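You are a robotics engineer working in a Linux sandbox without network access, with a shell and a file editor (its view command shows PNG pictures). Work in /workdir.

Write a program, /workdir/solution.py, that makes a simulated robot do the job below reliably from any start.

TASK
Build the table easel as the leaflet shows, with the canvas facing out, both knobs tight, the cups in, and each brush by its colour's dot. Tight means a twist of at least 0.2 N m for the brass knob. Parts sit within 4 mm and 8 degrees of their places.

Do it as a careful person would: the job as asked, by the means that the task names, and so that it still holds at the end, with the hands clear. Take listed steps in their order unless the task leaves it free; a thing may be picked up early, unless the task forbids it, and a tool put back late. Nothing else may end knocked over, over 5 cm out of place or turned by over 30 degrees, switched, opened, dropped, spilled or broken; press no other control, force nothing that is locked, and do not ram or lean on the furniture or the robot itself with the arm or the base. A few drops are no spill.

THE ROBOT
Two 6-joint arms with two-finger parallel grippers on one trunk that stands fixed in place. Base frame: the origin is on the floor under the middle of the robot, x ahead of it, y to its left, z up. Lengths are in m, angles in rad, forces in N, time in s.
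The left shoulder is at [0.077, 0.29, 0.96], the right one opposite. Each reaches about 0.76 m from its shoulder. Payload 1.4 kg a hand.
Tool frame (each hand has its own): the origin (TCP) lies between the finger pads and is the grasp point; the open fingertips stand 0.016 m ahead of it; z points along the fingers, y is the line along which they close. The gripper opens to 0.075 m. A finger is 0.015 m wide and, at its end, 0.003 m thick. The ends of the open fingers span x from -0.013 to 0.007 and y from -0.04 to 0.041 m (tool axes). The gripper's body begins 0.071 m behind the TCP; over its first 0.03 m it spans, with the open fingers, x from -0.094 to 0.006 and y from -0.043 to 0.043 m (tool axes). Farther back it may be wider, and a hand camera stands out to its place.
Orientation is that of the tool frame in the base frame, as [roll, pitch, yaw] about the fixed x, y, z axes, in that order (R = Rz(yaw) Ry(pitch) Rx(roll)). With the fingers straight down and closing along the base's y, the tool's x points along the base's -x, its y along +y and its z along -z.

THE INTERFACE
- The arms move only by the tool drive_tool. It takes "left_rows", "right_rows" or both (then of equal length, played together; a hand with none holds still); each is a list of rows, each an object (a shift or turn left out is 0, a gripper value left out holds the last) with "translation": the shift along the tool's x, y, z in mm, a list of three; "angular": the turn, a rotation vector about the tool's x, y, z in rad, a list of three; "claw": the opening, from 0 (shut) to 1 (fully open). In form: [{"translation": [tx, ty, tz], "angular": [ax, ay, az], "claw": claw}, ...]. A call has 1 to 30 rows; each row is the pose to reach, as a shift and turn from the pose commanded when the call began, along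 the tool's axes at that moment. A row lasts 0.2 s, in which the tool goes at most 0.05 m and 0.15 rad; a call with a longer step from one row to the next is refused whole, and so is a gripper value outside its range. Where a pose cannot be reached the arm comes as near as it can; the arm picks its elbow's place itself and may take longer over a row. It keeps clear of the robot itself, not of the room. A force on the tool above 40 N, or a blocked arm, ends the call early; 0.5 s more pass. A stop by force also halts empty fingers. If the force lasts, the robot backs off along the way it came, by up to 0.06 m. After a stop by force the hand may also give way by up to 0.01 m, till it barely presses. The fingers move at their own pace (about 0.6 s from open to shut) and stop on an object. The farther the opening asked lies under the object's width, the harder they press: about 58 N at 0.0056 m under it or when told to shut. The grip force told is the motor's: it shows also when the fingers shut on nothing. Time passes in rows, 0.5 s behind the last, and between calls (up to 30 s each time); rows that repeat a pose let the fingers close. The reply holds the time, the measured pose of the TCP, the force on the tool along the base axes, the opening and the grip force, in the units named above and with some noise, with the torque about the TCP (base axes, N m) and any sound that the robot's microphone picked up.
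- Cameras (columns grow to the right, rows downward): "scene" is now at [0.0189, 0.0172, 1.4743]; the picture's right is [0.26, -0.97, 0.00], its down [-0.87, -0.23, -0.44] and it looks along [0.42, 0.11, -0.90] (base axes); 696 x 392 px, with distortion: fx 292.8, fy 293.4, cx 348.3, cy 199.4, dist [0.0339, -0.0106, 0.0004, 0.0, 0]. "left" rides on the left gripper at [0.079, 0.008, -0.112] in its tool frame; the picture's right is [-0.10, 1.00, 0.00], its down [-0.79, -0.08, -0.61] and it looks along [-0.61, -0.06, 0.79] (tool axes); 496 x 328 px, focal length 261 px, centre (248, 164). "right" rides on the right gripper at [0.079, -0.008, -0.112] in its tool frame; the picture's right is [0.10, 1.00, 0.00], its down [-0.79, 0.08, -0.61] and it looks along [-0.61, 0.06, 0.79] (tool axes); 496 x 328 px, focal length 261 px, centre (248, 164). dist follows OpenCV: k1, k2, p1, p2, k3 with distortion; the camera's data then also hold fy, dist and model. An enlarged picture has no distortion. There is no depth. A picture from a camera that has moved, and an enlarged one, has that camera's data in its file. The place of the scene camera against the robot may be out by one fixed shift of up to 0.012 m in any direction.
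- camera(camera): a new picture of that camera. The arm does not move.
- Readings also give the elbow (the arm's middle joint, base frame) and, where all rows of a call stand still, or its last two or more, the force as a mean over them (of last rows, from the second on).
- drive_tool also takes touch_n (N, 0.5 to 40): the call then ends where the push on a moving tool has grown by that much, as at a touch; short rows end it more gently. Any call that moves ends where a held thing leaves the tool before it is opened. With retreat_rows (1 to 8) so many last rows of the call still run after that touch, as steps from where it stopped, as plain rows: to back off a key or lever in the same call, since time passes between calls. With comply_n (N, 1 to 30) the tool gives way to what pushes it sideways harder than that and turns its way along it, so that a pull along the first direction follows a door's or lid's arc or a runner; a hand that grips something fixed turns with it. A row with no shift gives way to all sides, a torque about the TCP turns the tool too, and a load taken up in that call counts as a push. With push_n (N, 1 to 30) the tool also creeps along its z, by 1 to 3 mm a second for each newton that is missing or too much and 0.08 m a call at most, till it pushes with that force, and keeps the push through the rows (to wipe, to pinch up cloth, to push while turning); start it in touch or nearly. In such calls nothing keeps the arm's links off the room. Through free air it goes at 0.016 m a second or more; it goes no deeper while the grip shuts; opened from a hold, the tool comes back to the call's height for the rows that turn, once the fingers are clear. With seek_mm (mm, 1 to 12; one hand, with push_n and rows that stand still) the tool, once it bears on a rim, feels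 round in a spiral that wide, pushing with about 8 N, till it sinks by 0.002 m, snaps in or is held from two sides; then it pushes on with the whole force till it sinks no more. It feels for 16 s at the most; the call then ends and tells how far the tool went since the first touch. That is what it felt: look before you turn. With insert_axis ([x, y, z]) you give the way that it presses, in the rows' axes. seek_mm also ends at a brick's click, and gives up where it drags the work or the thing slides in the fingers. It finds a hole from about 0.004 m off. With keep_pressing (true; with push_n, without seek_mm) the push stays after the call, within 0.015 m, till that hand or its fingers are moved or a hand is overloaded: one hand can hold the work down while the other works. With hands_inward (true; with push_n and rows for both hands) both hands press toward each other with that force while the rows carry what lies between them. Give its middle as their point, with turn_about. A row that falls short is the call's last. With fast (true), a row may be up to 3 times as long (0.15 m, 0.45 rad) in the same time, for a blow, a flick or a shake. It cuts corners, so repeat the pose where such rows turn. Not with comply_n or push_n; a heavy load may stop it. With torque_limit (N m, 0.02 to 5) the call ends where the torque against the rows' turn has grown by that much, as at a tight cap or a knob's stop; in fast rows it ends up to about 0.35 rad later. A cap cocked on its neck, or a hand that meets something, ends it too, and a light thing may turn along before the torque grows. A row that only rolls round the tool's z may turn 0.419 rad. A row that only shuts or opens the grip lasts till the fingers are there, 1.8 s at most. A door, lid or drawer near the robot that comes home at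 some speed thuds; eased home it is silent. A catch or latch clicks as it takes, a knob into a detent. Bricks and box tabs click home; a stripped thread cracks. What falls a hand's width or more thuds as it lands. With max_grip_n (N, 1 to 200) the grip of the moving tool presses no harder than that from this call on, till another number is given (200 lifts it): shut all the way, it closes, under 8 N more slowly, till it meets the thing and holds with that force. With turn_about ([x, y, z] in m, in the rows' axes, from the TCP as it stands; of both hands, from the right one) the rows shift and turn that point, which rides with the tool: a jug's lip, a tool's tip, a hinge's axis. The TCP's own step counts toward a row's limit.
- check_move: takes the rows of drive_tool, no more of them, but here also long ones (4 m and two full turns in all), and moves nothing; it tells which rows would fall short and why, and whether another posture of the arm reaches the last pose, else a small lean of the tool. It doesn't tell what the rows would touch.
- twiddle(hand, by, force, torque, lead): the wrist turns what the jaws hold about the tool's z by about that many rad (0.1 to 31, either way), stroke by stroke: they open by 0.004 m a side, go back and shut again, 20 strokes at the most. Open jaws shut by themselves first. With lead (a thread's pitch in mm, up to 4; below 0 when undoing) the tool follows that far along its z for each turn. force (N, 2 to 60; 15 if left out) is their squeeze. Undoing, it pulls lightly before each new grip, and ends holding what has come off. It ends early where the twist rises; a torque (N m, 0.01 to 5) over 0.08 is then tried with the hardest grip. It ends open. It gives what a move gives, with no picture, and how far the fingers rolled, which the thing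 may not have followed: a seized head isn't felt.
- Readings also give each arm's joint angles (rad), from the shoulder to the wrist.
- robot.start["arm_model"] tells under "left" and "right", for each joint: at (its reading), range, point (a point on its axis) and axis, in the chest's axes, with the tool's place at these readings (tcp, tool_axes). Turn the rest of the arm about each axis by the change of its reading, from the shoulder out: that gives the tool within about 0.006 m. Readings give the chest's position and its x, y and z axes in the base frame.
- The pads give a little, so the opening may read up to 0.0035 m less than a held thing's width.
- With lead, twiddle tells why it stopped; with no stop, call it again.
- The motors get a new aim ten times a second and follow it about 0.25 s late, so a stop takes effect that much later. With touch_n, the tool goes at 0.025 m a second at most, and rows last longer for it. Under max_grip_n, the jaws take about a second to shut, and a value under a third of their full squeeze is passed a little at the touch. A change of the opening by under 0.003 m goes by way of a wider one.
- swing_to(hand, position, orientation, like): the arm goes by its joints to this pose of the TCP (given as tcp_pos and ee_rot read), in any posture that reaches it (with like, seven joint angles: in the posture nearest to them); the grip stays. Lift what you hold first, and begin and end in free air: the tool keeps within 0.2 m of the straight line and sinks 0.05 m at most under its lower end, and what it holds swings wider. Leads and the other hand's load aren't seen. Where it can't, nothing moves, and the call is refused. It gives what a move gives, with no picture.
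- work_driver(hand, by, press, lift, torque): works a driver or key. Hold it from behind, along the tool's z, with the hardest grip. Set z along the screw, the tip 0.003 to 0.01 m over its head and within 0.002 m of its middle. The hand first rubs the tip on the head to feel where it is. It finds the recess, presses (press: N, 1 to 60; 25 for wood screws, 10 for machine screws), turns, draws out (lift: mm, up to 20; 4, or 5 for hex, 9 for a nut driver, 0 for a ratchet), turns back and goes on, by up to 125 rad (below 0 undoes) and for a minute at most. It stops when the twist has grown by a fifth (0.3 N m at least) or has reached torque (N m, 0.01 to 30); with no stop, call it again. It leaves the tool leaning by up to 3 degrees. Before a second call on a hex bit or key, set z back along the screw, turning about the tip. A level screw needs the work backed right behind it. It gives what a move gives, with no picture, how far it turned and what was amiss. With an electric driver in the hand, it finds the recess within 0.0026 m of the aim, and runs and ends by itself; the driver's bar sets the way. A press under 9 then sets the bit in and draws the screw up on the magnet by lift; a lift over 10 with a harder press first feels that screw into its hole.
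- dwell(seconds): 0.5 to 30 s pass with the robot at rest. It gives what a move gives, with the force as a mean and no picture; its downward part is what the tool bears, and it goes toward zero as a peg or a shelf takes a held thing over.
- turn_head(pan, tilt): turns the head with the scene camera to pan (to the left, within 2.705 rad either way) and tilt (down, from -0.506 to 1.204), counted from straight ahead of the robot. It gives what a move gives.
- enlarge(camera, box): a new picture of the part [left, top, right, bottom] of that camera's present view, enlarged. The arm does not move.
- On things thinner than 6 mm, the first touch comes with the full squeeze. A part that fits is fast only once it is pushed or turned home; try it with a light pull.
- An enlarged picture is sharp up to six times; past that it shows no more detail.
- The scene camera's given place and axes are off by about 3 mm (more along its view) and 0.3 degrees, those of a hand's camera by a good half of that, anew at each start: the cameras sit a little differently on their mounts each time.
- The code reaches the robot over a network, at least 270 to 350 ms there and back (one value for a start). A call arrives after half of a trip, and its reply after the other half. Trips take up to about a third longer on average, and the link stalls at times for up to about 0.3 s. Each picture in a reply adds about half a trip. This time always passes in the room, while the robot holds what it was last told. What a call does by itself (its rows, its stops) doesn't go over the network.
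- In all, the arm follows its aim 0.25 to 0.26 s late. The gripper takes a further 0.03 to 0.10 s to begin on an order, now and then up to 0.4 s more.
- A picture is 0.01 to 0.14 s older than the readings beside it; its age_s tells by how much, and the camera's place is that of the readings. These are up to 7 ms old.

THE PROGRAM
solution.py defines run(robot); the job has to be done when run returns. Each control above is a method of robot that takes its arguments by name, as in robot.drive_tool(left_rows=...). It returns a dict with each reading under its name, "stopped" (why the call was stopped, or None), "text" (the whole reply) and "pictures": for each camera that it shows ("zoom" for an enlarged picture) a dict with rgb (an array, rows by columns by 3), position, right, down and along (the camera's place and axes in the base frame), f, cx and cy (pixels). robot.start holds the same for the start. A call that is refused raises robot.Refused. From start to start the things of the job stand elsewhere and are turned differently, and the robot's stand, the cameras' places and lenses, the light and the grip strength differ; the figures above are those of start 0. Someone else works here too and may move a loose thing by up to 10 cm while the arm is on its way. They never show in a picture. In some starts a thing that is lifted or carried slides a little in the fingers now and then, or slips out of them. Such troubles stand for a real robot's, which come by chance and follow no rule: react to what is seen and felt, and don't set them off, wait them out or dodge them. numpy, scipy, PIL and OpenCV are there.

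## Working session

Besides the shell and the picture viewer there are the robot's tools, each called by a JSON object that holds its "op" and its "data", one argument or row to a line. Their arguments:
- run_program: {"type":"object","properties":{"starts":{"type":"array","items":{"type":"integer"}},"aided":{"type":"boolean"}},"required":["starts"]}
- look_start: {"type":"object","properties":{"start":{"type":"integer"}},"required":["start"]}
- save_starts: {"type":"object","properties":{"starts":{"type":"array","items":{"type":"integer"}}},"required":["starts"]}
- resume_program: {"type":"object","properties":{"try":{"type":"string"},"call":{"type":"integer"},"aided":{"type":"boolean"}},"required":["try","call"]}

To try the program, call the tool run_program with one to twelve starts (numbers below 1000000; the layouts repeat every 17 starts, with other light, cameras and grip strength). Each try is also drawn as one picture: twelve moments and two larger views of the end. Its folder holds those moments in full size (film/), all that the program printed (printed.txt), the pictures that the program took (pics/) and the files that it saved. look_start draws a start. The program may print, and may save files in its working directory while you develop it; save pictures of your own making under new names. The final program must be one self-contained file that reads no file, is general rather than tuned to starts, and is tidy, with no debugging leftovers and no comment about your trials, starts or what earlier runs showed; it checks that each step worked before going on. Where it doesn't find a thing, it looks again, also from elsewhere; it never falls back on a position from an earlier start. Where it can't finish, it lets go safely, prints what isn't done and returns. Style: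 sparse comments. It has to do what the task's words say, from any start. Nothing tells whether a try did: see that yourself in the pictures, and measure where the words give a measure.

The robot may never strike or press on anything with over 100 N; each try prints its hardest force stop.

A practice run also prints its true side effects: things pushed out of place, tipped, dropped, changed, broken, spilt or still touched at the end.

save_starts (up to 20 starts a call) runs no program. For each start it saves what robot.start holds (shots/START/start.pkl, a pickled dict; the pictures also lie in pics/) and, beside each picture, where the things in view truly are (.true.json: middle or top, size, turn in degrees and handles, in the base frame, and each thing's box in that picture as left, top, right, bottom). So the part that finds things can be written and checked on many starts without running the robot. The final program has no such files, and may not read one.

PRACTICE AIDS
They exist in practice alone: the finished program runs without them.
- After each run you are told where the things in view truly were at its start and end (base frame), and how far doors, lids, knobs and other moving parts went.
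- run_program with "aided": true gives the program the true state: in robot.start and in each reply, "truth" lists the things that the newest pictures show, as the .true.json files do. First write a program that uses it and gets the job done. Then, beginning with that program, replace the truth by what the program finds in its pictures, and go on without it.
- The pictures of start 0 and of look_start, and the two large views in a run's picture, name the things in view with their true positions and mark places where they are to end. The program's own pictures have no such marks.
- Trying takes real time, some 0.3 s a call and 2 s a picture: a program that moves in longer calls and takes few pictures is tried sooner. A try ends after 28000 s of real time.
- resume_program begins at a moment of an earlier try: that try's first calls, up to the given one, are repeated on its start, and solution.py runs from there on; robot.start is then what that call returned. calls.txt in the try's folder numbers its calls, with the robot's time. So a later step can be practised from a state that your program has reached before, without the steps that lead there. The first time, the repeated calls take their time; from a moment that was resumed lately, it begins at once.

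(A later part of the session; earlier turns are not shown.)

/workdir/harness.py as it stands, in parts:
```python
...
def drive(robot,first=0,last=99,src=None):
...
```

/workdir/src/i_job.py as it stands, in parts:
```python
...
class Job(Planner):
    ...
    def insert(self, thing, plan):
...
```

```bash
cd /workdir && cat src/i_job.py harness.py mock.py src/devlog.py ed.py solution.py
```

```text
from h_plan import *  #dev


# ---------------------------------------------------------------- the job

class Seat:
    """A part's place. short(d) is its pose d mm before it is home; it first engages at depth mm."""

    def __init__(self, short, depth, press, cost=0.0):
        self.short, self.depth, self.press, self.cost = short, depth, press, cost

    def way(self):
        marks = [self.depth + 16, *np.linspace(self.depth, 0, int(self.depth / 17) + 2)]
        return np.array([self.short(d) for d in marks])

    def axis(self):
        return unit(self.short(0)[:3, 3] - self.short(1)[:3, 3])

    def left(self, thing):
        """How many mm the part still has to go."""
        return float((self.short(0)[:3, 3] - thing.T[:3, 3]) @ self.axis()) / MM


class Job(Planner):
    def survey(self):
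        for arm in self.arms:
            arm.swing_to(self.parking(arm))
            arm.parked = True
        for pan, tilt in ((0.1, 1.0), (0.5, 0.9), (-0.4, 0.9), (0.0, 0.7)):
            if self.find_kit(self.head.turn(pan, tilt)):
                break
        else:
            raise Setback('the mat with the base was not found')
        views = self.overviews()
        for thing in self.things:
            self.find(thing, views[1::-1] + views[2:] if thing.kind in BARS else views)
        for arm in self.arms:
            for x, y, z, yaw, tilt in ((-0.2, 0.3, 0.25, 0.0, 0.15), (-0.17, 0.38, 0.16, -0.5, 0.35)):
                place = apply(self.kit, [x, y * arm.side, z])
                place[0] = max(place[0], 0.24)
                self.travel(arm, pose(place, tool_axes(yaw * arm.side, tilt)), OPENING)
                view = arm.picture()
                fit = self.weigh([view], arm.fingers)
                self.belief.learn(fit)
                note('fingers', fit.count, fit.match, arm.errors[7] / MM)  #dev
                self.look([view])
            self.park(arm)

    # Where the parts belong

    def post(self, y):
        posts = [t for t in self.things if t.kind == 'upright' and t.fitted]
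        return min(posts, key=lambda t: norm(t.T[:3, 3] - apply(self.kit, EY * y * MM)))

    def across(self, z):
        """The frame midway between the uprights, z mm above their feet."""
        a, b = (apply(self.post(y).T, EZ * z * MM) for y in POSTS)
        return pose((a + b) / 2, rot(EZ * (heading(a - b) - math.pi / 2)))

    def hole_seats(self, x, y, depth, press):
        return [Seat(lambda d: self.kit @ at_mm(x, y, BASE_TOP - depth + d), depth, press)]

    def peg_seats(self, y):
        def short(d):
            T = self.post(y).T
            T = T @ spin(EZ, 180 * (T[:3, 0] @ self.kit[:3, 0] < 0))
            return T @ at_mm(-7 - d, 0, PEG_HOLE) @ spin(EY, 90)
        return [Seat(short, 28, 8)]

    def bar_seats(self, z):
        """Over the thin studs a bar may lean toward the robot, which lets the arm reach farther."""
        def leaning(most):
            def short(d):
                lean = np.interp(z + d, (175, 195, 212), (0, min(most, 5), most)) * np.clip(d / 15, 0, 1)
                return self.across(z + d + 6) @ spin(EY, -lean) @ at_mm(z=-6)
            return Seat(short, STUD_TIP - z, 4, most / 15)
        return [leaning(most) for most in (0, 8, 15)]

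    def canvas_seats(self):
        def leaning(most):
            def short(d):
                return self.across(LEDGE_AT + 11.8 + d) @ at_mm(-14.8) @ spin(EY, -np.interp(d, (0, 12), (most / 3, most)))
            return Seat(short, 11.8, 3, most / 10)
        return [leaning(most) for most in (3, 7, 11)]

    def knob_seats(self, y):
        return [Seat(lambda d: self.post(y).T @ at_mm(z=SHOULDER + 9.8 + d), STUD_TIP - SHOULDER - 9.8, 0)]

    def steps(self):
        sides = list(zip(('left', 'right'), POSTS))
        return [
            *[(side + ' upright', 'upright', lambda y=y: self.hole_seats(0, y, MORTISE_DEPTH, 10)) for side, y in sides],
            ('brace', 'brace', lambda: self.bar_seats(MORTISE_DEPTH)),
            *[(side + ' peg', 'peg', lambda y=y: self.peg_seats(y)) for side, y in sides],
            ('ledge', 'ledge', lambda: self.bar_seats(LEDGE_AT)),
            ('canvas', 'canvas', self.canvas_seats),
            ('clamp', 'clamp', lambda: self.bar_seats(LEDGE_AT + 111.6)),
            ('top rail', 'rail', lambda: self.bar_seats(SHOULDER)),
            *[(side + ' knob', 'knob', lambda y=y: self.knob_seats(y)) for side, y in sides],
            *[(side + ' cup', 'cup', lambda hole=hole: self.hole_seats(*hole, CUP_DEPTH, 5))
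              for (side, _), hole in zip(sides, CUP_HOLES)],
            *[(colour + ' brush', colour, lambda k=k: self.hole_seats(*BRUSH_HOLES[k], BRUSH_DEPTH, 5))
              for k, colour in enumerate(BRUSH_COLOURS)]]

    # Handling

    def pick_up(self, thing, plan):
        arm, G = plan.arm, plan.turn @ plan.grasp.G
        self.park(self.other(arm))
        self.travel(arm, shifted(thing.T @ G, plan.offset), plan.jaws)
        for share in (1, 0.6, 0.6):
            if share < 1:
                arm.glide([shifted(thing.T @ G, plan.offset * share)])
            before = inv(arm.H) @ thing.T @ G
            thing.blur(spread((1.5, 1.5, 0.3), (0.005, 0.005, 0.02)))
            if not self.look([arm.picture()], thing):
                raise Setback('the %s is not where it was' % thing.kind)
            if norm(gap(inv(arm.H) @ thing.T @ G, before)[:3]) < 2.5 * MM:
                break
        arm.glide([shifted(thing.T @ G, plan.offset * share) for share in (0.6, 0.3, 0.05)], 0.008)
        for _ in range(3):
            off = gap(thing.T @ G, arm.H)
            note('  grasp off', off / MM)  #dev
            if norm(off[:3]) < 1.2 * MM:
                break
            arm.play([shifted(arm.aim, off[:3])] * 2)
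        x, _, z, _, turn, _ = gap(inv(thing.T @ G) @ arm.H, np.eye(4))
        arm.set_jaws(0)
        note('gripped', arm.width / MM, plan.grasp.width / MM, arm.grip, arm.force)  #dev
        if abs(arm.width - plan.grasp.width + MM) > 4 * MM:
            raise Setback('the grasp missed the %s' % thing.kind)
        thing.put(inv(plan.grasp.G @ pose([x, 0, z], rot(EY * turn))), spread((1.5, 0.6, 1.5), 0.05), arm)
        arm.glide([shifted(arm.H, EZ * 0.035)], 0.006)

    def watch(self, thing, spot, watcher=None, loose=1.0):
        """Measures a held part against the easel with all cameras that see it."""
        arm = thing.arm
        views = [arm.picture(), self.head.picture([spot, thing.middle], max(thing.shape.high[1], 0.03))]
        if watcher:
            views.append(watcher.picture(spot, 0.065))
        thing.blur(spread((0.3, 0.15, 0.3), (0.004, 0.008, 0.004)) * loose ** 2)
        if not self.look(views, thing):
            thing.blur(spread((6, 1, 6), (0.08, 0.2, 0.08)))
            if not self.follow(thing, views, 5000):
                raise Setback('the %s is not seen in the hand' % thing.kind)

    def rub(self, thing, plan, marks, radii):
        """Takes the held part along its way, circling round it so that it does not catch."""
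        arm, side = thing.arm, swing(EZ, plan.seat.axis())
        marks, radii = np.broadcast_arrays(marks, radii)
        poses = [shifted(plan.seat.short(d) @ plan.twin @ inv(thing.place), side @ rot(EZ * 1.1 * k)[:, 0] * r * MM)
                 for k, (d, r) in enumerate([*zip(marks, radii), (marks[-1], 0), (marks[-1], 0)])]
        arm.glide(poses, 0.02)
        note('  rub', marks[-1], 'left', plan.seat.left(thing), gap(thing.T, plan.seat.short(plan.seat.left(thing)) @ plan.twin) / MM, arm.force)  #dev
        return plan.seat.left(thing)

    def insert(self, thing, plan):
        arm, seat = plan.arm, plan.seat

        def tool(d):
            return seat.short(d) @ plan.twin @ inv(thing.place)

        mouth, watcher = seat.short(seat.depth)[:3, 3], None
        self.look([arm.picture()], thing)
        self.travel(arm, tool(seat.depth + 16))
        if thing.kind == 'upright' and self.view_from_hand(self.other(arm), mouth, arm.body(arm.joints(tool(0)), 0.04)):
            watcher = self.other(arm)
            self.look([watcher.picture()])
        self.watch(thing, mouth, watcher, 6)
        wide = thing.kind in BARS
        for attempt in range(4):
            for _ in range(3):
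                arm.settle(tool(seat.depth + 5), (1.5 if wide else 0.8) * MM)
                self.watch(thing, mouth, watcher)
                off = gap(thing.T, seat.short(seat.depth + 5) @ plan.twin)
                note('  hover off', off / MM)  #dev
                if norm(off[:3]) < 1.8 * MM and norm(off[3:]) < 0.025:
                    break
            left = self.rub(thing, plan, np.linspace(seat.depth + 3, seat.depth - 8, 12), 1.5)
            if left > seat.depth - 4:
                left = self.rub(thing, plan, seat.depth - 7, np.linspace(2, 6, 26))
            if left < seat.depth - 4:
                break
            note('not in')  #dev
            arm.glide([tool(seat.depth + 7)])
        else:
            raise Setback('the %s does not go in' % thing.kind)
        if seat.depth > 40:
            self.rub(thing, plan, np.linspace(seat.depth - 8, seat.depth - 18, 4), 0)
            self.watch(thing, mouth)
            self.rub(thing, plan, np.linspace(seat.depth - 18, seat.depth - 50, 14), 1.5)
            self.watch(thing, thing.middle)
            left = self.rub(thing, plan, np.linspace(seat.depth - 50, 3, int(seat.depth / 8)), 1.5)
        self.rub(thing, plan, np.linspace(left - 2, -seat.press, int((left + seat.press) / 2) + 2), 1.5)
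        self.watch(thing, thing.middle, watcher, 3)
        note('pushed', seat.left(thing))  #dev
        arm.glide([tool(seat.left(thing) - 1)])

    def let_go(self, thing):
        arm = thing.arm
        _, jaws, offset = self.way_out(arm, arm.H, arm.width, self.obstacles(arm, thing))
        if jaws is None:
            note('NO WAY OUT')  #dev
            jaws, offset = arm.width + 8 * MM, unit(EZ - arm.H[:3, 2]) * 0.035
        thing.put(thing.T, spread(1.5, 0.03))
        arm.set_jaws(jaws)
        arm.glide([shifted(arm.H, offset)], 0.008)
        return self.look([arm.picture(), self.head.picture(apply(thing.T, thing.shape.points))], thing)

    def fit_part(self, kind, seats):
        thing = plan = None
        for candidate in self.known():
            if candidate.kind == kind and not candidate.fitted:
                better = self.choose_grasp(candidate, candidate.T, seats, plan.cost if plan else np.inf)
                if better:
                    thing, plan = candidate, better
        if plan is None:
            raise Setback('no grasp serves for the %s' % kind)
        note('PLAN', plan.arm.name, plan.cost, plan.grasp.G[:3, 3] / MM, 'z', (plan.seat.short(0) @ plan.twin @ plan.grasp.G)[:3, 2] * 10, 'jaws', plan.jaws / MM, 'seat', plan.seat.cost)  #dev
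        self.pick_up(thing, plan)
        self.insert(thing, plan)
        seen = self.let_go(thing)
        note('RESULT', kind, seen, gap(thing.T, plan.seat.short(0) @ plan.twin) / MM)  #dev
        thing.fitted = True
"""dev harness: logging, recording, truth checks, checkpoints"""
import sys,os; sys.path[:0]=['/workdir','/workdir/src']
os.environ['OMP_NUM_THREADS']='1'; os.environ['OPENBLAS_NUM_THREADS']='1'
from dev import *
import devlog
from i_job import *
cv2.setNumThreads(1)
KIND={'easel upright':'upright','ledge peg':'peg','bottom brace':'brace','canvas ledge':'ledge','canvas clamp':'clamp','top rail':'rail','painted canvas':'canvas','dipping cup':'cup','brass knob':'knob'}
def overlay(w,v,sc=1):
    im=v.rgb.copy() if sc==1 else cv2.resize(v.rgb,None,fx=sc,fy=sc,interpolation=cv2.INTER_CUBIC); z=np.zeros((6,1))
    for o,sh,T in [(t,t.shape,t.T) for t in w.known()+w.arms[0].fingers+w.arms[1].fingers]+[(s,s,w.kit) for s in [MAT,BASE]+PROPS+RACKS]:
        if not w.in_view(v,sh,T): continue
        s=Sight(v,sh,T,z,z,*w.blockers(v.eye,o)); s.prepare(np.zeros(1),4)
        for u,vv in ((s.uv+0.5)*sc-0.5).round().astype(int): im[vv,u]=(0,255,255); im[vv,u+1]=(0,0,255)
    return im
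def keep(w,v):
    os.makedirs(OUT[0],exist_ok=True); cv2.imwrite(f'{OUT[0]}/{v.n:04d}{v.eye.name[0]}.png',overlay(w,v)[:,:,::-1],[cv2.IMWRITE_PNG_COMPRESSION,1])
OUT=['ov']
def compare(w,truth,K):
    out=[]
    for t in truth:
        k=KIND.get(t['name'],t['name'].split()[0]); c=np.array(t['centre'])-K
        d=[(norm(apply(inv(w.kit),x.middle)-c),x) for x in w.known() if x.kind==k]
        if not d: out.append(f'{k}:MISSING'); continue
        e,x=min(d,key=lambda a:a[0]); tl=angle(x.T[:3,2],EZ)/DEG; dy=(heading(x.T[:3,1])/DEG-180-t['yaw']+180)%360-180
        if e>0.0015 or abs(tl-t['tilt'])>3 or (k in('clamp','ledge','canvas') and abs(dy)>3): out.append(f"{k}:{devlog.fmt((apply(inv(w.kit),x.middle)-c)*1000)} tilt {tl:.0f}/{t['tilt']} dyaw {dy:.0f}")
    note('TRUTH',len(w.known()),*out)
def attach(job,robot):
    job.robot=job.head.robot=robot
    for a in job.arms: a.robot=robot
def setup(robot):
    robot=Rec(robot); devlog.HOOK.update(n=lambda:robot.n,file=open('log.txt','w'),view=keep); return robot
class Replay:
    Refused=type('Refused',(Exception,),{})
    def __init__(s,run): s.C=load(run); s.start=s.C[0][2]; s.n=s.n0=0
    def __getattr__(s,name):
        def call(**kw):
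            s.n+=1; nm,k,r=s.C[s.n-s.n0]; assert nm==name,(s.n,nm,name)
            if isinstance(r,str): raise s.Refused(r)
            return r
        return call
def checkpoint(job,robot,k):
    attach(job,None); pickle.dump((job,robot.n),open(f'ck{k}.pkl','wb')); attach(job,robot)
def restore(run,k,robot):
    job,n=pickle.load(open(rundir(run)+f'/ck{k}.pkl','rb')); attach(job,robot); robot.n=n; return job
def drive(robot,first=0,last=99,src=None):
    import traceback
    robot=setup(robot); t0=time.time()
    try:
        if src: job=restore(src,first,robot)
        else:
            job=Job(robot); job.survey()
            tr=robot.start['truth']; b=[t for t in tr if t['name']=='bottom brace']
            if b: b=b[0]['centre']; compare(job,tr,np.array([b[0]+.03,b[1]-.19,.749]))
        for k,(name,kind,seats) in list(enumerate(job.steps()))[first:last+2]:
            checkpoint(job,robot,k); note('STEP',k,name,'real',round(time.time()-t0),'cpu',round(time.process_time()))
            if k<=last: job.fit_part(kind,seats())
    except Exception: note('CRASH',traceback.format_exc(-3))
"""kinematic dry run without pictures: python mock.py layouts..."""
from harness import *
import traceback,io
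class Mock:
    Refused=type('Refused',(Exception,),{})
    def __init__(s,n):
        s.start=pickle.load(open(f'/workdir/shots/{n}/start.pkl','rb')); s.n=0; s.t=0; s.pics=0; s.r={k:v for k,v in s.start.items() if k!='pictures'}; s.r['stopped']=None
        s.c={h:pose(s.r[h+'_tcp_pos'],from_rpy(s.r[h+'_ee_rot'])) for h in('left','right')}
    def rep(s):
        s.n+=1; s.t+=.9
        for h,T in s.c.items(): s.r[h+'_tcp_pos']=T[:3,3].copy(); s.r[h+'_ee_rot']=to_rpy(T[:3,:3])
        return dict(s.r)
    def swing_to(s,hand,position,orientation): s.c[hand]=pose(position,from_rpy(orientation)); return s.rep()
    def turn_head(s,**k): return s.rep()
    dwell=turn_head
    def drive_tool(s,**kw):
        for a in s.job.arms:
            h=a.name; rows=kw.get(h+'_rows')
            if not rows: continue
            C=s.c[h]; s.t+=.2*len(rows); assert len(rows)<=30
            for r in rows:
                T=C@pose(np.array(r['translation'])*MM,rot(r['angular'])); d=gap(T,s.c[h]); s.c[h]=T
                assert norm(d[:3])<=.05 and norm(d[3:])<=.15,d
                if a.chain.slack(a.chain.solve(T))<-0.02: note('MOCK unreachable',a.chain.slack(a.chain.solve(T)))
                if 'claw' in r: s.r[h+'_gripper_width']=r['claw']*.075 or s.w; s.r[h+'_finger_force']=0 if r['claw'] else 44
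        return s.rep()
    def camera(s,camera,box=None):
        s.n+=1; s.t+=.5; s.pics+=1; p=dict(s.start['pictures'][camera]); p['dist']=None
        for a in s.job.arms:
            if a.name==camera: T=s.c[camera]@a.lens; p.update(position=T[:3,3],right=T[:3,0],down=T[:3,1],along=T[:3,2])
        return {'pictures':{camera:p,'zoom':p}}
    enlarge=camera
def truth(n):
    import json,glob
    out=[]
    for f in glob.glob(f'/workdir/shots/{n}/pics/*.true.json'):
        out+=[t for t in json.load(open(f))['things'] if not any(t['name']==u['name'] and norm(np.subtract(t['centre'],u['centre']))<.003 for u in out)]
    return out
class MJ(Job):
    def find_kit(s,v):
        b=[t for t in s.tr if t['name']=='bottom brace'][0]['centre']; s.kit=pose([b[0]+.03,b[1]-.19,.749]); return True
    def orient(s,*a,**k): return True
    def follow(s,t,*a,**k):
        p=getattr(s,'plan',None)
        if p and t is s.thing and not t.arm and norm(t.T[:3,3]-p.seat.short(0)[:3,3])<.02: t.place=p.seat.short(0)@p.twin
        return True
    def pick_up(s,t,p): s.robot.w=p.grasp.width; s.plan=None; r=Job.pick_up(s,t,p); s.plan=p; s.thing=t; return r
    def rub(s,t,p,m,r): return Job.rub(s,t,p,np.maximum(m,1),r)
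    def find(s,thing,views):
        for t in s.tr:
            k=KIND.get(t['name'],t['name'].split()[0])
            if k==thing.kind:
                s.tr.remove(t); R=(spin(EZ,t['yaw']+90)@spin(EY,t['tilt']))[:3,:3]; X=thing.shape.points@R.T
                T=pose(np.array(t['centre'])-(X.min(0)+X.max(0))/2,R); break
        else: T=s.kit@at_mm(-120,-395,0)
        thing.put(T,spread(.1,.001)); return True
def dry(n,verbose=False):
    r=Mock(n); j=r.job=MJ(r); j.tr=truth(n); f=io.StringIO(); devlog.HOOK.update(n=lambda:r.n,file=f); j.survey(); out=[]
    for name,kind,seats in j.steps():
        t0=time.time()
        try: j.fit_part(kind,seats()); out.append(f'{kind[:3]}:{j.plan.arm.name[0]}{j.plan.cost:.1f}'+(f'({time.time()-t0:.0f}s)' if time.time()-t0>4 else ''))
        except Setback as e:
            out.append(f'{kind}:FAIL {e}({time.time()-t0:.0f}s)'); t=[t for t in j.things if t.kind==kind and not t.fitted][0]; t.put(seats()[0].short(0),spread(.1,.001)); t.fitted=True
    print(n,j.kit[:2,3],*out,f'calls {r.n} pics {r.pics} t {r.t:.0f}')
    L=[l for l in f.getvalue().splitlines() if any(k in l for k in('MOCK','NO WAY','OFF')+(('PLAN','route') if verbose else ()))]
    if L: print('\n'.join(L[:60 if verbose else 4]))
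if __name__=='__main__':
    for n in sys.argv[1:]: dry(int(n),len(sys.argv)==2)
import numpy as np
HOOK={'n':lambda:0,'view':None}
def fmt(a):
    if isinstance(a,np.ndarray): return '['+' '.join(f'{v:.1f}' for v in a.ravel())+']'
    if isinstance(a,(float,np.floating)): return f'{a:.2f}'
    return str(a)
def note(*a): print(f"#{HOOK['n']()}",*map(fmt,a),file=HOOK.get('file'),flush=True)
def keep_view(world,view):
    if HOOK['view']: HOOK['view'](world,view)
def sub(f,a,b,n=1):
    import glob
    f=glob.glob(f'/workdir/src/{f}*.py')[0] if len(f)<3 else f
    s=open(f).read(); assert a in s,(f,a); assert n!=1 or s.count(a)==1,('many',f,a); open(f,'w').write(s.replace(a,b))
def cut(f,a,b,new):
    import glob
    f=glob.glob(f'/workdir/src/{f}*.py')[0] if len(f)<3 else f
    s=open(f).read(); i=s.index(a); j=s.index(b,i+1) if b else len(s); open(f,'w').write(s[:i]+new+s[j:])
import sys; sys.path.insert(0,'/workdir')
from harness import *
def run(robot):
    robot=setup(robot); job=Job(robot); t=time.process_time()
    job.survey()
    tr=robot.start['truth']; b=[t for t in tr if t['name']=='bottom brace'][0]['centre']
    compare(job,tr,np.array([b[0]+.03,b[1]-.19,.749])); note('cpu',time.process_time()-t)
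```

```bash
cd /workdir && cat > solution.py <<'E'
import sys; sys.path.insert(0,'/workdir')
from harness import *
def run(robot):
    drive(robot,0,1)
E
cat dev.py mont.py
```

```text
import sys, pickle, time
sys.path.insert(0,'/workdir/src')
import numpy as np
np.set_printoptions(precision=4,suppress=True,linewidth=170)
class Rec:
    """records every call and reply"""
    def __init__(s, robot):
        s._r=robot; s.start=robot.start; s.Refused=robot.Refused
        s._f=open('calls.pkl','wb'); pickle.dump(('start',{},robot.start),s._f); s.n=0
    def __getattr__(s,name):
        def call(**kw):
            s.n+=1
            try: r=getattr(s._r,name)(**kw)
            except s.Refused as e:
                pickle.dump((name,kw,str(e)),s._f); s._f.flush(); raise
            r2=dict(r)
            if r.get('pictures'):
                import cv2
                r2['pictures']={k:dict(p,rgb=cv2.imencode('.png',p['rgb'])[1].tobytes()) for k,p in r['pictures'].items()}
            pickle.dump((name,kw,r2),s._f); s._f.flush()
            return r
        return call
def rundir(run):
    import glob
    a=str(run).split('_'); return sorted(glob.glob(f'/workdir/runs/{int(a[0]):03d}_start'+(a[1] if len(a)>1 else '*')) or glob.glob(f'/workdir/runs/{int(a[0]):03d}_*'))[0]
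def load(run):
    import glob,cv2
    f=open(rundir(run)+'/calls.pkl','rb'); out=[]
    while True:
        try: c=pickle.load(f)
        except EOFError: return out
        if isinstance(c[2],dict):
            for p in c[2].get('pictures',{}).values():
                if isinstance(p['rgb'],bytes): p['rgb']=cv2.imdecode(np.frombuffer(p['rgb'],np.uint8),1)
        out.append(c)
def draw(view, items, sc=2, T=None, blockers=(), step=3):
    """items: (shape,T) list"""
    import cv2
    from e_vision import Sight
    im=cv2.resize(view.rgb,None,fx=sc,fy=sc,interpolation=cv2.INTER_CUBIC)
    for k,(sh,Tb) in enumerate(items):
        s=Sight(view,sh,Tb,np.zeros((6,1)),blockers=list(blockers)+[(a,b,-0.0003) for j,(a,b) in enumerate(items) if j!=k]); s.prepare(np.zeros(1),step)
        for u,v in (s.uv+0.5)*sc-0.5:
            im[int(round(v)),int(round(u))]=(0,0,255); im[int(round(v)),int(round(u))+1]=(0,255,255)
    return im
def save(name,ims,cols=2):
    import cv2
    if not isinstance(ims,list): ims=[ims]
    h=max(i.shape[0] for i in ims); w=max(i.shape[1] for i in ims); cols=min(cols,len(ims))
    W=np.zeros((h*((len(ims)+cols-1)//cols),w*cols,3),np.uint8)
    for k,i in enumerate(ims): W[h*(k//cols):h*(k//cols)+i.shape[0],w*(k%cols):w*(k%cols)+i.shape[1]]=i
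    cv2.imwrite(f'/workdir/tmp/{name}.png',W[:,:,::-1])
import sys
from PIL import Image, ImageDraw
out=sys.argv[1]; cols=int(sys.argv[2]); sc=float(sys.argv[3]); fs=sys.argv[4:]
ims=[Image.open(f).convert('RGB') for f in fs]
ims=[i.resize((int(i.width*sc),int(i.height*sc)),Image.LANCZOS) if sc!=1 else i for i in ims]
w=max(i.width for i in ims); h=max(i.height for i in ims)
W=Image.new('RGB',(w*cols,h*((len(ims)+cols-1)//cols)))
for k,i in enumerate(ims):
    ImageDraw.Draw(i).text((2,2),fs[k].split('/')[-1],fill=(255,0,0))
    W.paste(i,(w*(k%cols),h*(k//cols)))
W.save(out)
```

{"op": "run_program", "data": {
  "starts": [1,3],
  "aided": true
}}

```text
start 1: the program ran to its end; ended at 249 s after 134 calls; force stops 0; side effects: easel upright2 is still touched; picture: runs/010_start1/film.png
truly, at the start (base frame, m): easel upright middle [0.49, -0.19, 0.863], turned -90.0 degrees; ledge peg middle [0.294, -0.22, 0.756], turned -90.0 degrees; easel upright middle [0.42, -0.19, 0.863], turned -90.0 degrees; ledge peg middle [0.294, -0.28, 0.756], turned -90.0 degrees; bottom brace middle [0.39, 0.19, 0.765], turned 0.0 degrees; canvas ledge middle [0.39, 0.254, 0.771], turned 0.0 degrees; canvas clamp middle [0.39, 0.337, 0.761], turned -180.0 degrees; top rail middle [0.39, 0.39, 0.764], turned 0.0 degrees; painted canvas middle [0.5, -0.325, 0.799], turned -90.0 degrees; dipping cup middle [0.355, -0.194, 0.769], turned 82.0 degrees; dipping cup middle [0.35, -0.277, 0.769], turned -90.0 degrees; red stencil brush middle [0.425, -0.345, 0.802], turned -90.0 degrees; yellow stencil brush middle [0.425, -0.255, 0.802], turned -90.0 degrees; green stencil brush middle [0.425, -0.39, 0.802], turned -90.0 degrees; blue stencil brush middle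 [0.425, -0.3, 0.802], turned -90.0 degrees; brass knob middle [0.385, -0.322, 0.756], turned 100.0 degrees
truly, at the end (base frame, m): easel upright middle [0.49, -0.19, 0.863], turned -90.0 degrees; ledge peg middle [0.294, -0.22, 0.756], turned -90.0 degrees; easel upright middle [0.415, 0.072, 0.891], turned -88.0 degrees; ledge peg middle [0.294, -0.28, 0.756], turned -90.0 degrees; bottom brace middle [0.39, 0.19, 0.765], turned 0.0 degrees; canvas ledge middle [0.39, 0.254, 0.771], turned 0.0 degrees; canvas clamp middle [0.39, 0.337, 0.761], turned -180.0 degrees; top rail middle [0.39, 0.39, 0.764], turned 0.0 degrees; painted canvas middle [0.5, -0.325, 0.799], turned -90.0 degrees; dipping cup middle [0.355, -0.194, 0.769], turned 82.0 degrees; dipping cup middle [0.35, -0.277, 0.769], turned -90.0 degrees; red stencil brush middle [0.425, -0.345, 0.802], turned -90.0 degrees; yellow stencil brush middle [0.425, -0.255, 0.802], turned -90.0 degrees; green stencil brush middle [0.425, -0.39, 0.802], turned -90.0 degrees; blue stencil brush middle [0.425, -0.3, 0.802], turned -90.0 degrees; brass knob middle [0.385, -0.322, 0.756], turned 100.0 degrees

start 3: the program ran to its end; ended at 263 s after 136 calls; force stops 0; side effects: easel upright2 is still touched; picture: runs/010_start3/film.png
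truly, at the start (base frame, m): easel upright middle [0.54, -0.14, 0.863], turned -90.0 degrees; ledge peg middle [0.344, -0.17, 0.756], turned -90.0 degrees; easel upright middle [0.47, -0.14, 0.863], turned -90.0 degrees; ledge peg middle [0.344, -0.23, 0.756], turned -90.0 degrees; bottom brace middle [0.44, 0.24, 0.765], turned 0.0 degrees; canvas ledge middle [0.44, 0.304, 0.771], turned 0.0 degrees; canvas clamp middle [0.44, 0.387, 0.761], turned -180.0 degrees; top rail middle [0.44, 0.44, 0.764], turned 0.0 degrees; painted canvas middle [0.55, -0.275, 0.799], turned -90.0 degrees; dipping cup middle [0.4, -0.165, 0.769], turned -90.0 degrees; dipping cup middle [0.4, -0.227, 0.769], turned -90.0 degrees; red stencil brush middle [0.475, -0.295, 0.802], turned -90.0 degrees; yellow stencil brush middle [0.475, -0.205, 0.802], turned -90.0 degrees; green stencil brush middle [0.475, -0.34, 0.802], turned -90.0 degrees; blue stencil brush middle [0.475, -0.25, 0.802], turned -90.0 degrees; brass knob middle [0.438, -0.28, 0.756], turned 16.0 degrees
truly, at the end (base frame, m): easel upright middle [0.54, -0.14, 0.863], turned -90.0 degrees; ledge peg middle [0.344, -0.17, 0.756], turned -90.0 degrees; easel upright middle [0.467, 0.121, 0.891], turned -88.0 degrees; ledge peg middle [0.344, -0.23, 0.756], turned -90.0 degrees; bottom brace middle [0.44, 0.24, 0.765], turned 0.0 degrees; canvas ledge middle [0.44, 0.304, 0.771], turned 0.0 degrees; canvas clamp middle [0.44, 0.387, 0.761], turned -180.0 degrees; top rail middle [0.44, 0.44, 0.764], turned 0.0 degrees; painted canvas middle [0.55, -0.275, 0.799], turned -90.0 degrees; dipping cup middle [0.4, -0.165, 0.769], turned -90.0 degrees; dipping cup middle [0.4, -0.227, 0.769], turned -90.0 degrees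; yellow stencil brush middle [0.475, -0.205, 0.802], turned -90.0 degrees; green stencil brush middle [0.475, -0.34, 0.802], turned -90.0 degrees; brass knob middle [0.438, -0.28, 0.756], turned 16.0 degrees; brass knob middle [0.374, -0.418, 0.747], turned -68.0 degrees; easel base middle [0.44, 0.05, 0.763], turned -90.0 degrees
```

```bash
cd /workdir && cut -c1-170 runs/010_start1/log.txt | head -150
```

```text
#5 kit 0.77 [412.2 -2.0 743.8] -0.13
#6   orient scene 903 0.88 1.81 [-2.6 3.6 1.3 -4.5 -1.7 -1.1]
#7   orient scene 814 0.80 0.34 [0.2 0.4 -0.0 -0.4 0.1 -0.4]
#8   orient scene 1407 0.82 0.20 [-0.1 0.3 -0.0 -0.3 -0.2 -0.1]
#9   follow canvas s274:0.86 col 0.98 x2 0.01 [-0.2 0.1 0.2 0.5 0.0 0.4]
#10   follow ledge s386:0.98 col 0.91 x2 0.01 [-0.1 -0.1 0.2 -0.6 0.6 0.2]
#11   follow clamp s322:0.98 col 0.95 x2 0.02 [-0.2 -0.2 0.4 -1.0 1.1 0.5]
#12   follow rail s302:0.97 col 0.97 x2 0.00 [0.0 0.0 -0.0 0.6 -0.0 -0.0]
#13   follow red s93:0.79 col 0.95 x2 0.07 [-0.4 0.3 0.6 -0.3 -0.3 0.0]
#14   follow yellow s95:0.74 col 0.86 x2 0.15 [-0.5 0.3 0.9 -0.6 -0.6 0.0]
#15   follow green s90:0.85 col 0.88 x2 0.00 [-0.0 0.0 0.1 -0.1 -0.1 -0.0]
#16   follow blue s95:0.75 col 0.77 x2 0.06 [-0.3 0.2 0.6 -0.5 -0.2 -0.0]
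#17   follow upright s210:0.83 col 0.95 x2 0.09 [-0.4 0.2 0.7 -0.5 -0.8 0.3]
#18   follow upright s214:0.83 col 0.95 x2 0.01 [0.0 -0.0 0.2 -0.5 -0.8 0.9]
#19   follow brace s307:0.99 col 0.85 x2 0.20 [0.4 0.1 -0.9 -12.7 -2.5 -0.6]
#20   follow cup s117:0.87 col 0.93 x2 0.27 [0.8 -0.5 -1.3 -2.2 -5.0 0.1]
#21   follow cup s114:0.89 col 0.87 x2 0.00 [0.0 -0.0 -0.0 0.3 0.5 -0.0]
#22   follow knob s82:0.73 col 0.97 x2 0.01 [0.2 -0.1 -0.2 -0.5 -2.2 0.2]
#23   follow knob s67:0.87 col 0.80 x2 0.02 [-0.2 0.2 0.4 0.6 1.4 0.0]
#24   follow peg s67:0.94 col 0.98 x2 0.00 [-0.0 0.0 0.1 -0.0 0.0 -0.1]
#25   follow peg s69:0.94 col 0.98 x2 0.00 [-0.0 0.0 0.1 0.0 0.2 -0.0]
#27 fingers 169 0.65 [-0.8 -0.8 0.8 -2.8 -1.1 0.4]
#27   orient left 396 0.96 4.15 [-13.9 -2.4 -5.8 -1.9 -52.0 5.4]
#27   follow ledge l127:0.96 col 0.98 x2 1.28 [-0.3 -0.3 0.6 -3.0 -0.1 -0.1]
#27   follow clamp l93:0.99 col 0.97 x2 0.28 [0.3 0.3 -0.6 1.1 -2.3 -1.0]
#27   follow rail l92:0.85 col 0.94 x2 3.47 [1.6 1.9 -3.3 9.8 -9.2 -4.8]
#27   follow brace l103:0.77 col 0.95 x2 0.24 [-0.3 -0.2 0.7 -1.8 1.4 0.2]
#29 fingers 172 0.63 [-0.9 -1.1 0.8 -6.1 -0.3 1.2]
#29   orient left 864 0.89 7.09 [-2.8 3.1 0.9 7.2 -0.9 -2.5]
#29   follow cup l17:0.87 col 0.79 x2 4.26 [-1.8 1.1 4.0 -0.4 -0.2 -0.0]
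#29   follow cup l17:0.79 col 0.79 x2 0.68 [-0.7 0.6 1.5 -0.3 0.1 -0.0]
#32 fingers 168 0.63 [-0.5 -2.2 4.5 -2.5 4.6 -0.4]
#32   orient right 633 0.91 8.40 [-12.1 -7.2 -4.6 -4.7 -35.5 61.6]
#32   follow canvas r54:0.96 col 0.98 x2 0.30 [-0.4 0.4 0.6 1.0 -0.1 0.9]
#32   follow red r36:0.87 col 0.82 x2 0.15 [0.4 -0.4 -0.4 -1.9 -1.8 0.0]
#32   follow yellow r35:0.71 col 0.81 x2 0.44 [0.6 -0.4 -1.5 2.3 2.9 -0.0]
#32   follow blue r38:0.75 col 0.61 x2 0.06 [0.1 -0.0 -0.3 1.5 1.5 0.0]
#32   follow upright r47:0.93 col 0.92 x2 2.19 [1.5 -0.8 -2.6 1.2 2.2 2.8]
#32   follow upright r60:0.63 col 0.95 x2 7.68 [3.2 -1.5 -5.1 2.5 5.6 2.4]
#32   follow knob r28:0.75 col 0.93 x2 0.10 [0.3 -0.2 -0.5 3.0 -5.3 0.7]
#32   follow knob r21:0.81 col 0.93 x2 0.68 [0.4 -0.8 -1.1 -3.3 3.4 0.0]
#32   follow peg r25:0.93 col 0.75 x2 0.15 [-0.2 0.3 0.7 -0.0 -1.5 0.7]
#32   follow peg r23:0.94 col 0.67 x2 0.03 [-0.0 0.0 0.1 0.0 0.4 0.1]
#34 fingers 176 0.61 [-0.8 -2.1 4.7 -2.7 7.2 -0.6]
#34   orient right 974 0.85 19.96 [-5.2 -2.7 -1.3 -0.5 -11.7 2.0]
#34   follow knob r27:0.65 col 0.80 x2 5.85 [1.8 -2.3 -3.1 -4.1 -10.3 -0.0]
#35 TRUTH 17 knob:[0.7 -0.5 -0.6] tilt 7/0 dyaw 170
#35 STEP 0 left upright real 72 cpu 16
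#35 PLAN right 1.43 [-1.7 0.0 131.0] z [8.7 -0.0 -5.0] jaws 36.00 seat 0.00
#35   route 39
#37   orient right 224 0.81 2.13 [-0.9 0.0 -1.3 -9.3 10.3 -0.2]
#37   follow upright r108:0.98 col 0.69 x2 0.35 [0.4 -0.1 -0.2 1.6 1.5 0.9]
#39   orient right 230 0.81 0.59 [0.0 0.1 -0.0 0.8 -1.7 0.9]
#39   follow upright r101:0.99 col 0.69 x2 0.09 [0.1 -0.1 0.0 -0.1 1.5 -0.4]
#40   grasp off [3.2 0.2 0.1 4.5 -5.2 2.1]
#41   grasp off [-0.5 -0.5 0.3 4.6 -5.3 2.1]
#42 gripped 19.00 20.00 59.70 [-0.7 -0.2 1.0]
#44   orient right 125 0.89 0.53 [-0.3 -0.2 0.2 -0.3 1.0 -1.2]
#44   follow upright r53:0.99 col 0.69 x2 0.21 [-2.5 -0.0 0.0 0.5 16.2 5.2]
#44   route 0
#47   orient left 763 0.92 2.44 [-0.3 1.2 -3.0 3.2 5.6 2.9]
#50 orient FAILED right 0 0.00
#50   orient scene 340 0.99 0.37 [0.1 0.0 0.1 0.0 0.1 0.0]
#50   orient left 1021 0.93 8.51 [-0.1 0.0 -0.1 0.4 -1.1 -0.2]
#50   follow upright r53:0.86 s0:0.00 l106:0.89 col 0.72 x2 3.76 [3.2 -4.6 -4.4 -12.2 -10.5 -20.4]
#51   settle [0.7 1.4 2.1 4.8 -8.1 -3.3]
#52   settle [-0.4 0.5 1.1 5.0 -6.2 -0.3]
#53   settle [1.1 3.6 4.6 13.4 -10.9 0.4]
#56 orient FAILED right 2 0.98
#56   orient scene 386 0.99 0.40 [0.1 0.1 0.1 -0.1 0.2 -0.0]
#56   orient left 987 0.93 2.41 [0.0 -0.0 -0.0 0.1 -0.3 -0.3]
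#56   follow upright r53:0.79 s0:0.00 l136:0.86 col 0.75 x2 2.21 [0.1 -1.7 -1.0 -1.5 -1.1 -4.6]
#56   hover off [-2.8 -7.1 -5.1 -15.3 8.8 -6.0]
#57   settle [2.5 3.0 4.6 10.2 -11.2 -1.7]
#58   settle [1.2 1.4 3.7 8.2 -5.1 -0.9]
#59   settle [1.5 0.9 2.8 4.3 -6.8 1.0]
#62 orient FAILED right 7 0.15
#62   orient scene 357 0.98 0.14 [0.0 0.0 0.1 0.0 0.1 0.0]
#62   orient left 996 0.92 2.13 [0.0 -0.1 -0.0 -0.0 -0.1 -0.4]
#62   follow upright r53:0.92 s0:0.00 l132:0.88 col 0.75 x2 1.19 [-0.2 -1.2 -0.4 -3.7 0.1 0.7]
#62   hover off [-3.2 -2.6 -3.0 -8.2 6.9 -0.3]
#63   settle [2.8 1.6 4.2 8.1 -10.8 -4.7]
#64   settle [1.6 -0.0 1.0 6.2 -4.6 -6.0]
#65   settle [1.7 1.4 4.1 7.0 -11.8 -1.5]
#68 orient FAILED right 17 0.29
#68   orient scene 376 0.99 0.10 [0.1 0.0 0.1 -0.0 0.1 -0.0]
#68   orient left 999 0.93 1.18 [-0.0 -0.0 -0.0 -0.0 -0.0 -0.2]
#68   follow upright r52:0.97 s0:0.00 l136:0.88 col 0.75 x2 0.45 [0.2 -0.7 -0.1 -1.7 -1.7 -1.2]
#68   hover off [-3.6 -3.3 -4.2 -9.2 9.0 -0.2]
#69   rub 16.00 left 21.40 [0.3 -0.7 0.0 0.6 -2.7 -0.4] [-0.6 -0.8 1.3]
#70   rub 17 left 21.56 [3.5 2.7 0.0 8.3 -8.7 -2.2] [0.0 1.8 1.2]
#70 not in
#72   settle [1.2 2.1 4.8 8.5 -8.0 0.9]
#73   settle [2.3 1.6 4.0 8.8 -10.0 -2.3]
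#74   settle [1.9 2.6 4.8 9.7 -12.1 -2.6]
#77 orient FAILED right 11 0.23
#77   orient scene 389 0.98 0.08 [0.0 0.0 0.0 -0.0 0.1 0.0]
#77   orient left 992 0.93 3.90 [-0.0 -0.1 0.0 -0.3 -0.1 -0.4]
#77   follow upright r52:0.95 s0:0.00 l136:0.91 col 0.75 x2 0.28 [-0.1 -0.4 -0.4 -1.7 -0.4 0.8]
#77   hover off [-4.0 -4.1 -4.7 -11.7 11.5 3.4]
#78   settle [0.5 1.9 4.7 11.2 -9.6 -4.3]
#79   settle [2.7 0.3 5.3 7.3 -11.3 -3.2]
#80   settle [1.3 1.4 4.0 13.4 -7.8 -2.7]
#83 orient FAILED right 15 0.33
#83   orient scene 382 0.99 0.04 [0.0 0.0 0.0 0.0 0.1 0.0]
#83   orient left 998 0.92 2.02 [0.0 -0.1 0.0 -0.0 -0.1 -0.3]
#83   follow upright r53:0.95 s0:0.00 l131:0.92 col 0.75 x2 0.81 [0.8 -0.5 0.0 -0.6 -2.8 -3.4]
#83   hover off [-2.0 -4.2 -3.9 -14.8 6.2 -1.8]
#84   settle [1.5 2.6 3.4 10.9 -10.7 0.3]
#85   settle [1.9 3.1 3.1 5.3 -8.1 -5.2]
#86   settle [1.8 1.9 2.9 4.2 -4.0 -2.7]
#89 orient FAILED right 8 0.33
#89   orient scene 383 0.98 0.08 [0.0 0.0 0.0 0.0 0.0 0.0]
#89   orient left 1001 0.93 0.68 [-0.0 -0.0 0.0 -0.0 -0.0 -0.1]
#89   follow upright r53:0.96 s0:0.00 l134:0.92 col 0.75 x2 0.29 [-0.3 -0.3 -0.3 -1.0 1.7 -0.5]
#89   hover off [-2.9 -2.7 -2.6 -5.8 4.9 2.9]
#90   rub 16.00 left 20.63 [0.3 -0.2 0.0 0.3 -1.9 3.3] [-0.4 1.0 1.7]
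#91   rub 17 left 20.93 [2.7 3.0 0.0 8.8 -14.9 -2.6] [1.1 2.9 1.5]
#91 not in
#93   settle [0.9 2.3 4.9 11.2 -10.3 0.1]
#94   settle [1.2 1.2 3.7 10.2 -10.2 -2.6]
#95   settle [1.3 1.1 3.0 10.2 -10.2 -4.7]
#98 orient FAILED right 11 0.28
#98   orient scene 384 0.98 0.03 [0.0 -0.0 0.0 0.0 0.0 0.0]
#98   orient left 999 0.92 0.58 [-0.0 -0.0 -0.0 0.0 -0.0 -0.2]
#98   follow upright r53:0.97 s0:0.00 l132:0.88 col 0.75 x2 0.40 [-0.0 -0.3 0.2 -0.7 -0.3 -0.7]
#98   hover off [-2.9 -3.0 -2.5 -11.3 9.8 4.2]
#99   settle [1.3 1.1 2.9 8.1 -6.5 -2.0]
#100   settle [1.7 1.7 4.2 8.8 -9.6 -1.3]
#101   settle [1.2 1.4 3.6 8.8 -4.5 -3.2]
#104 orient FAILED right 10 0.36
#104   orient scene 382 0.98 0.02 [0.0 -0.0 0.0 0.0 0.0 0.0]
#104   orient left 1002 0.92 0.73 [0.0 -0.1 0.0 -0.0 -0.1 -0.2]
#104   follow upright r54:0.95 s0:0.00 l129:0.89 col 0.75 x2 1.23 [0.7 -0.2 -0.1 -0.0 -1.2 -0.6]
#104   hover off [-1.4 -2.8 -3.2 -8.5 3.1 2.9]
#105   settle [0.9 1.2 4.3 5.4 -12.0 -5.0]
#106   settle [2.0 1.2 4.4 12.0 -9.6 -6.6]
#107   settle [1.9 0.7 2.2 9.1 -12.4 -5.9]
#110 orient FAILED right 9 0.15
#110   orient scene 380 0.98 0.02 [0.0 -0.0 0.0 0.0 0.0 0.0]
#110   orient left 1002 0.93 2.60 [-0.0 0.1 -0.0 0.1 0.0 0.5]
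#110   follow upright r53:0.92 s0:0.00 l131:0.91 col 0.75 x2 0.19 [-0.2 -0.4 -0.1 -1.5 1.0 -0.8]
#110   hover off [-3.8 -2.4 -2.1 -10.7 11.4 5.8]
#111   rub 16.00 left 20.50 [-1.1 -0.9 0.0 -0.3 -1.7 1.8] [-3.2 -5.8 1.8]
#112   rub 17 left 21.18 [3.6 3.3 0.0 6.9 -11.5 -0.6] [1.2 2.3 1.5]
#112 not in
#114   settle [1.1 0.9 5.2 7.0 -11.0 -2.2]
#115   settle [0.1 1.9 2.7 5.2 -7.8 -0.6]
#116   settle [-0.8 2.4 4.6 7.5 -11.1 1.7]
#119 orient FAILED right 12 0.16
```

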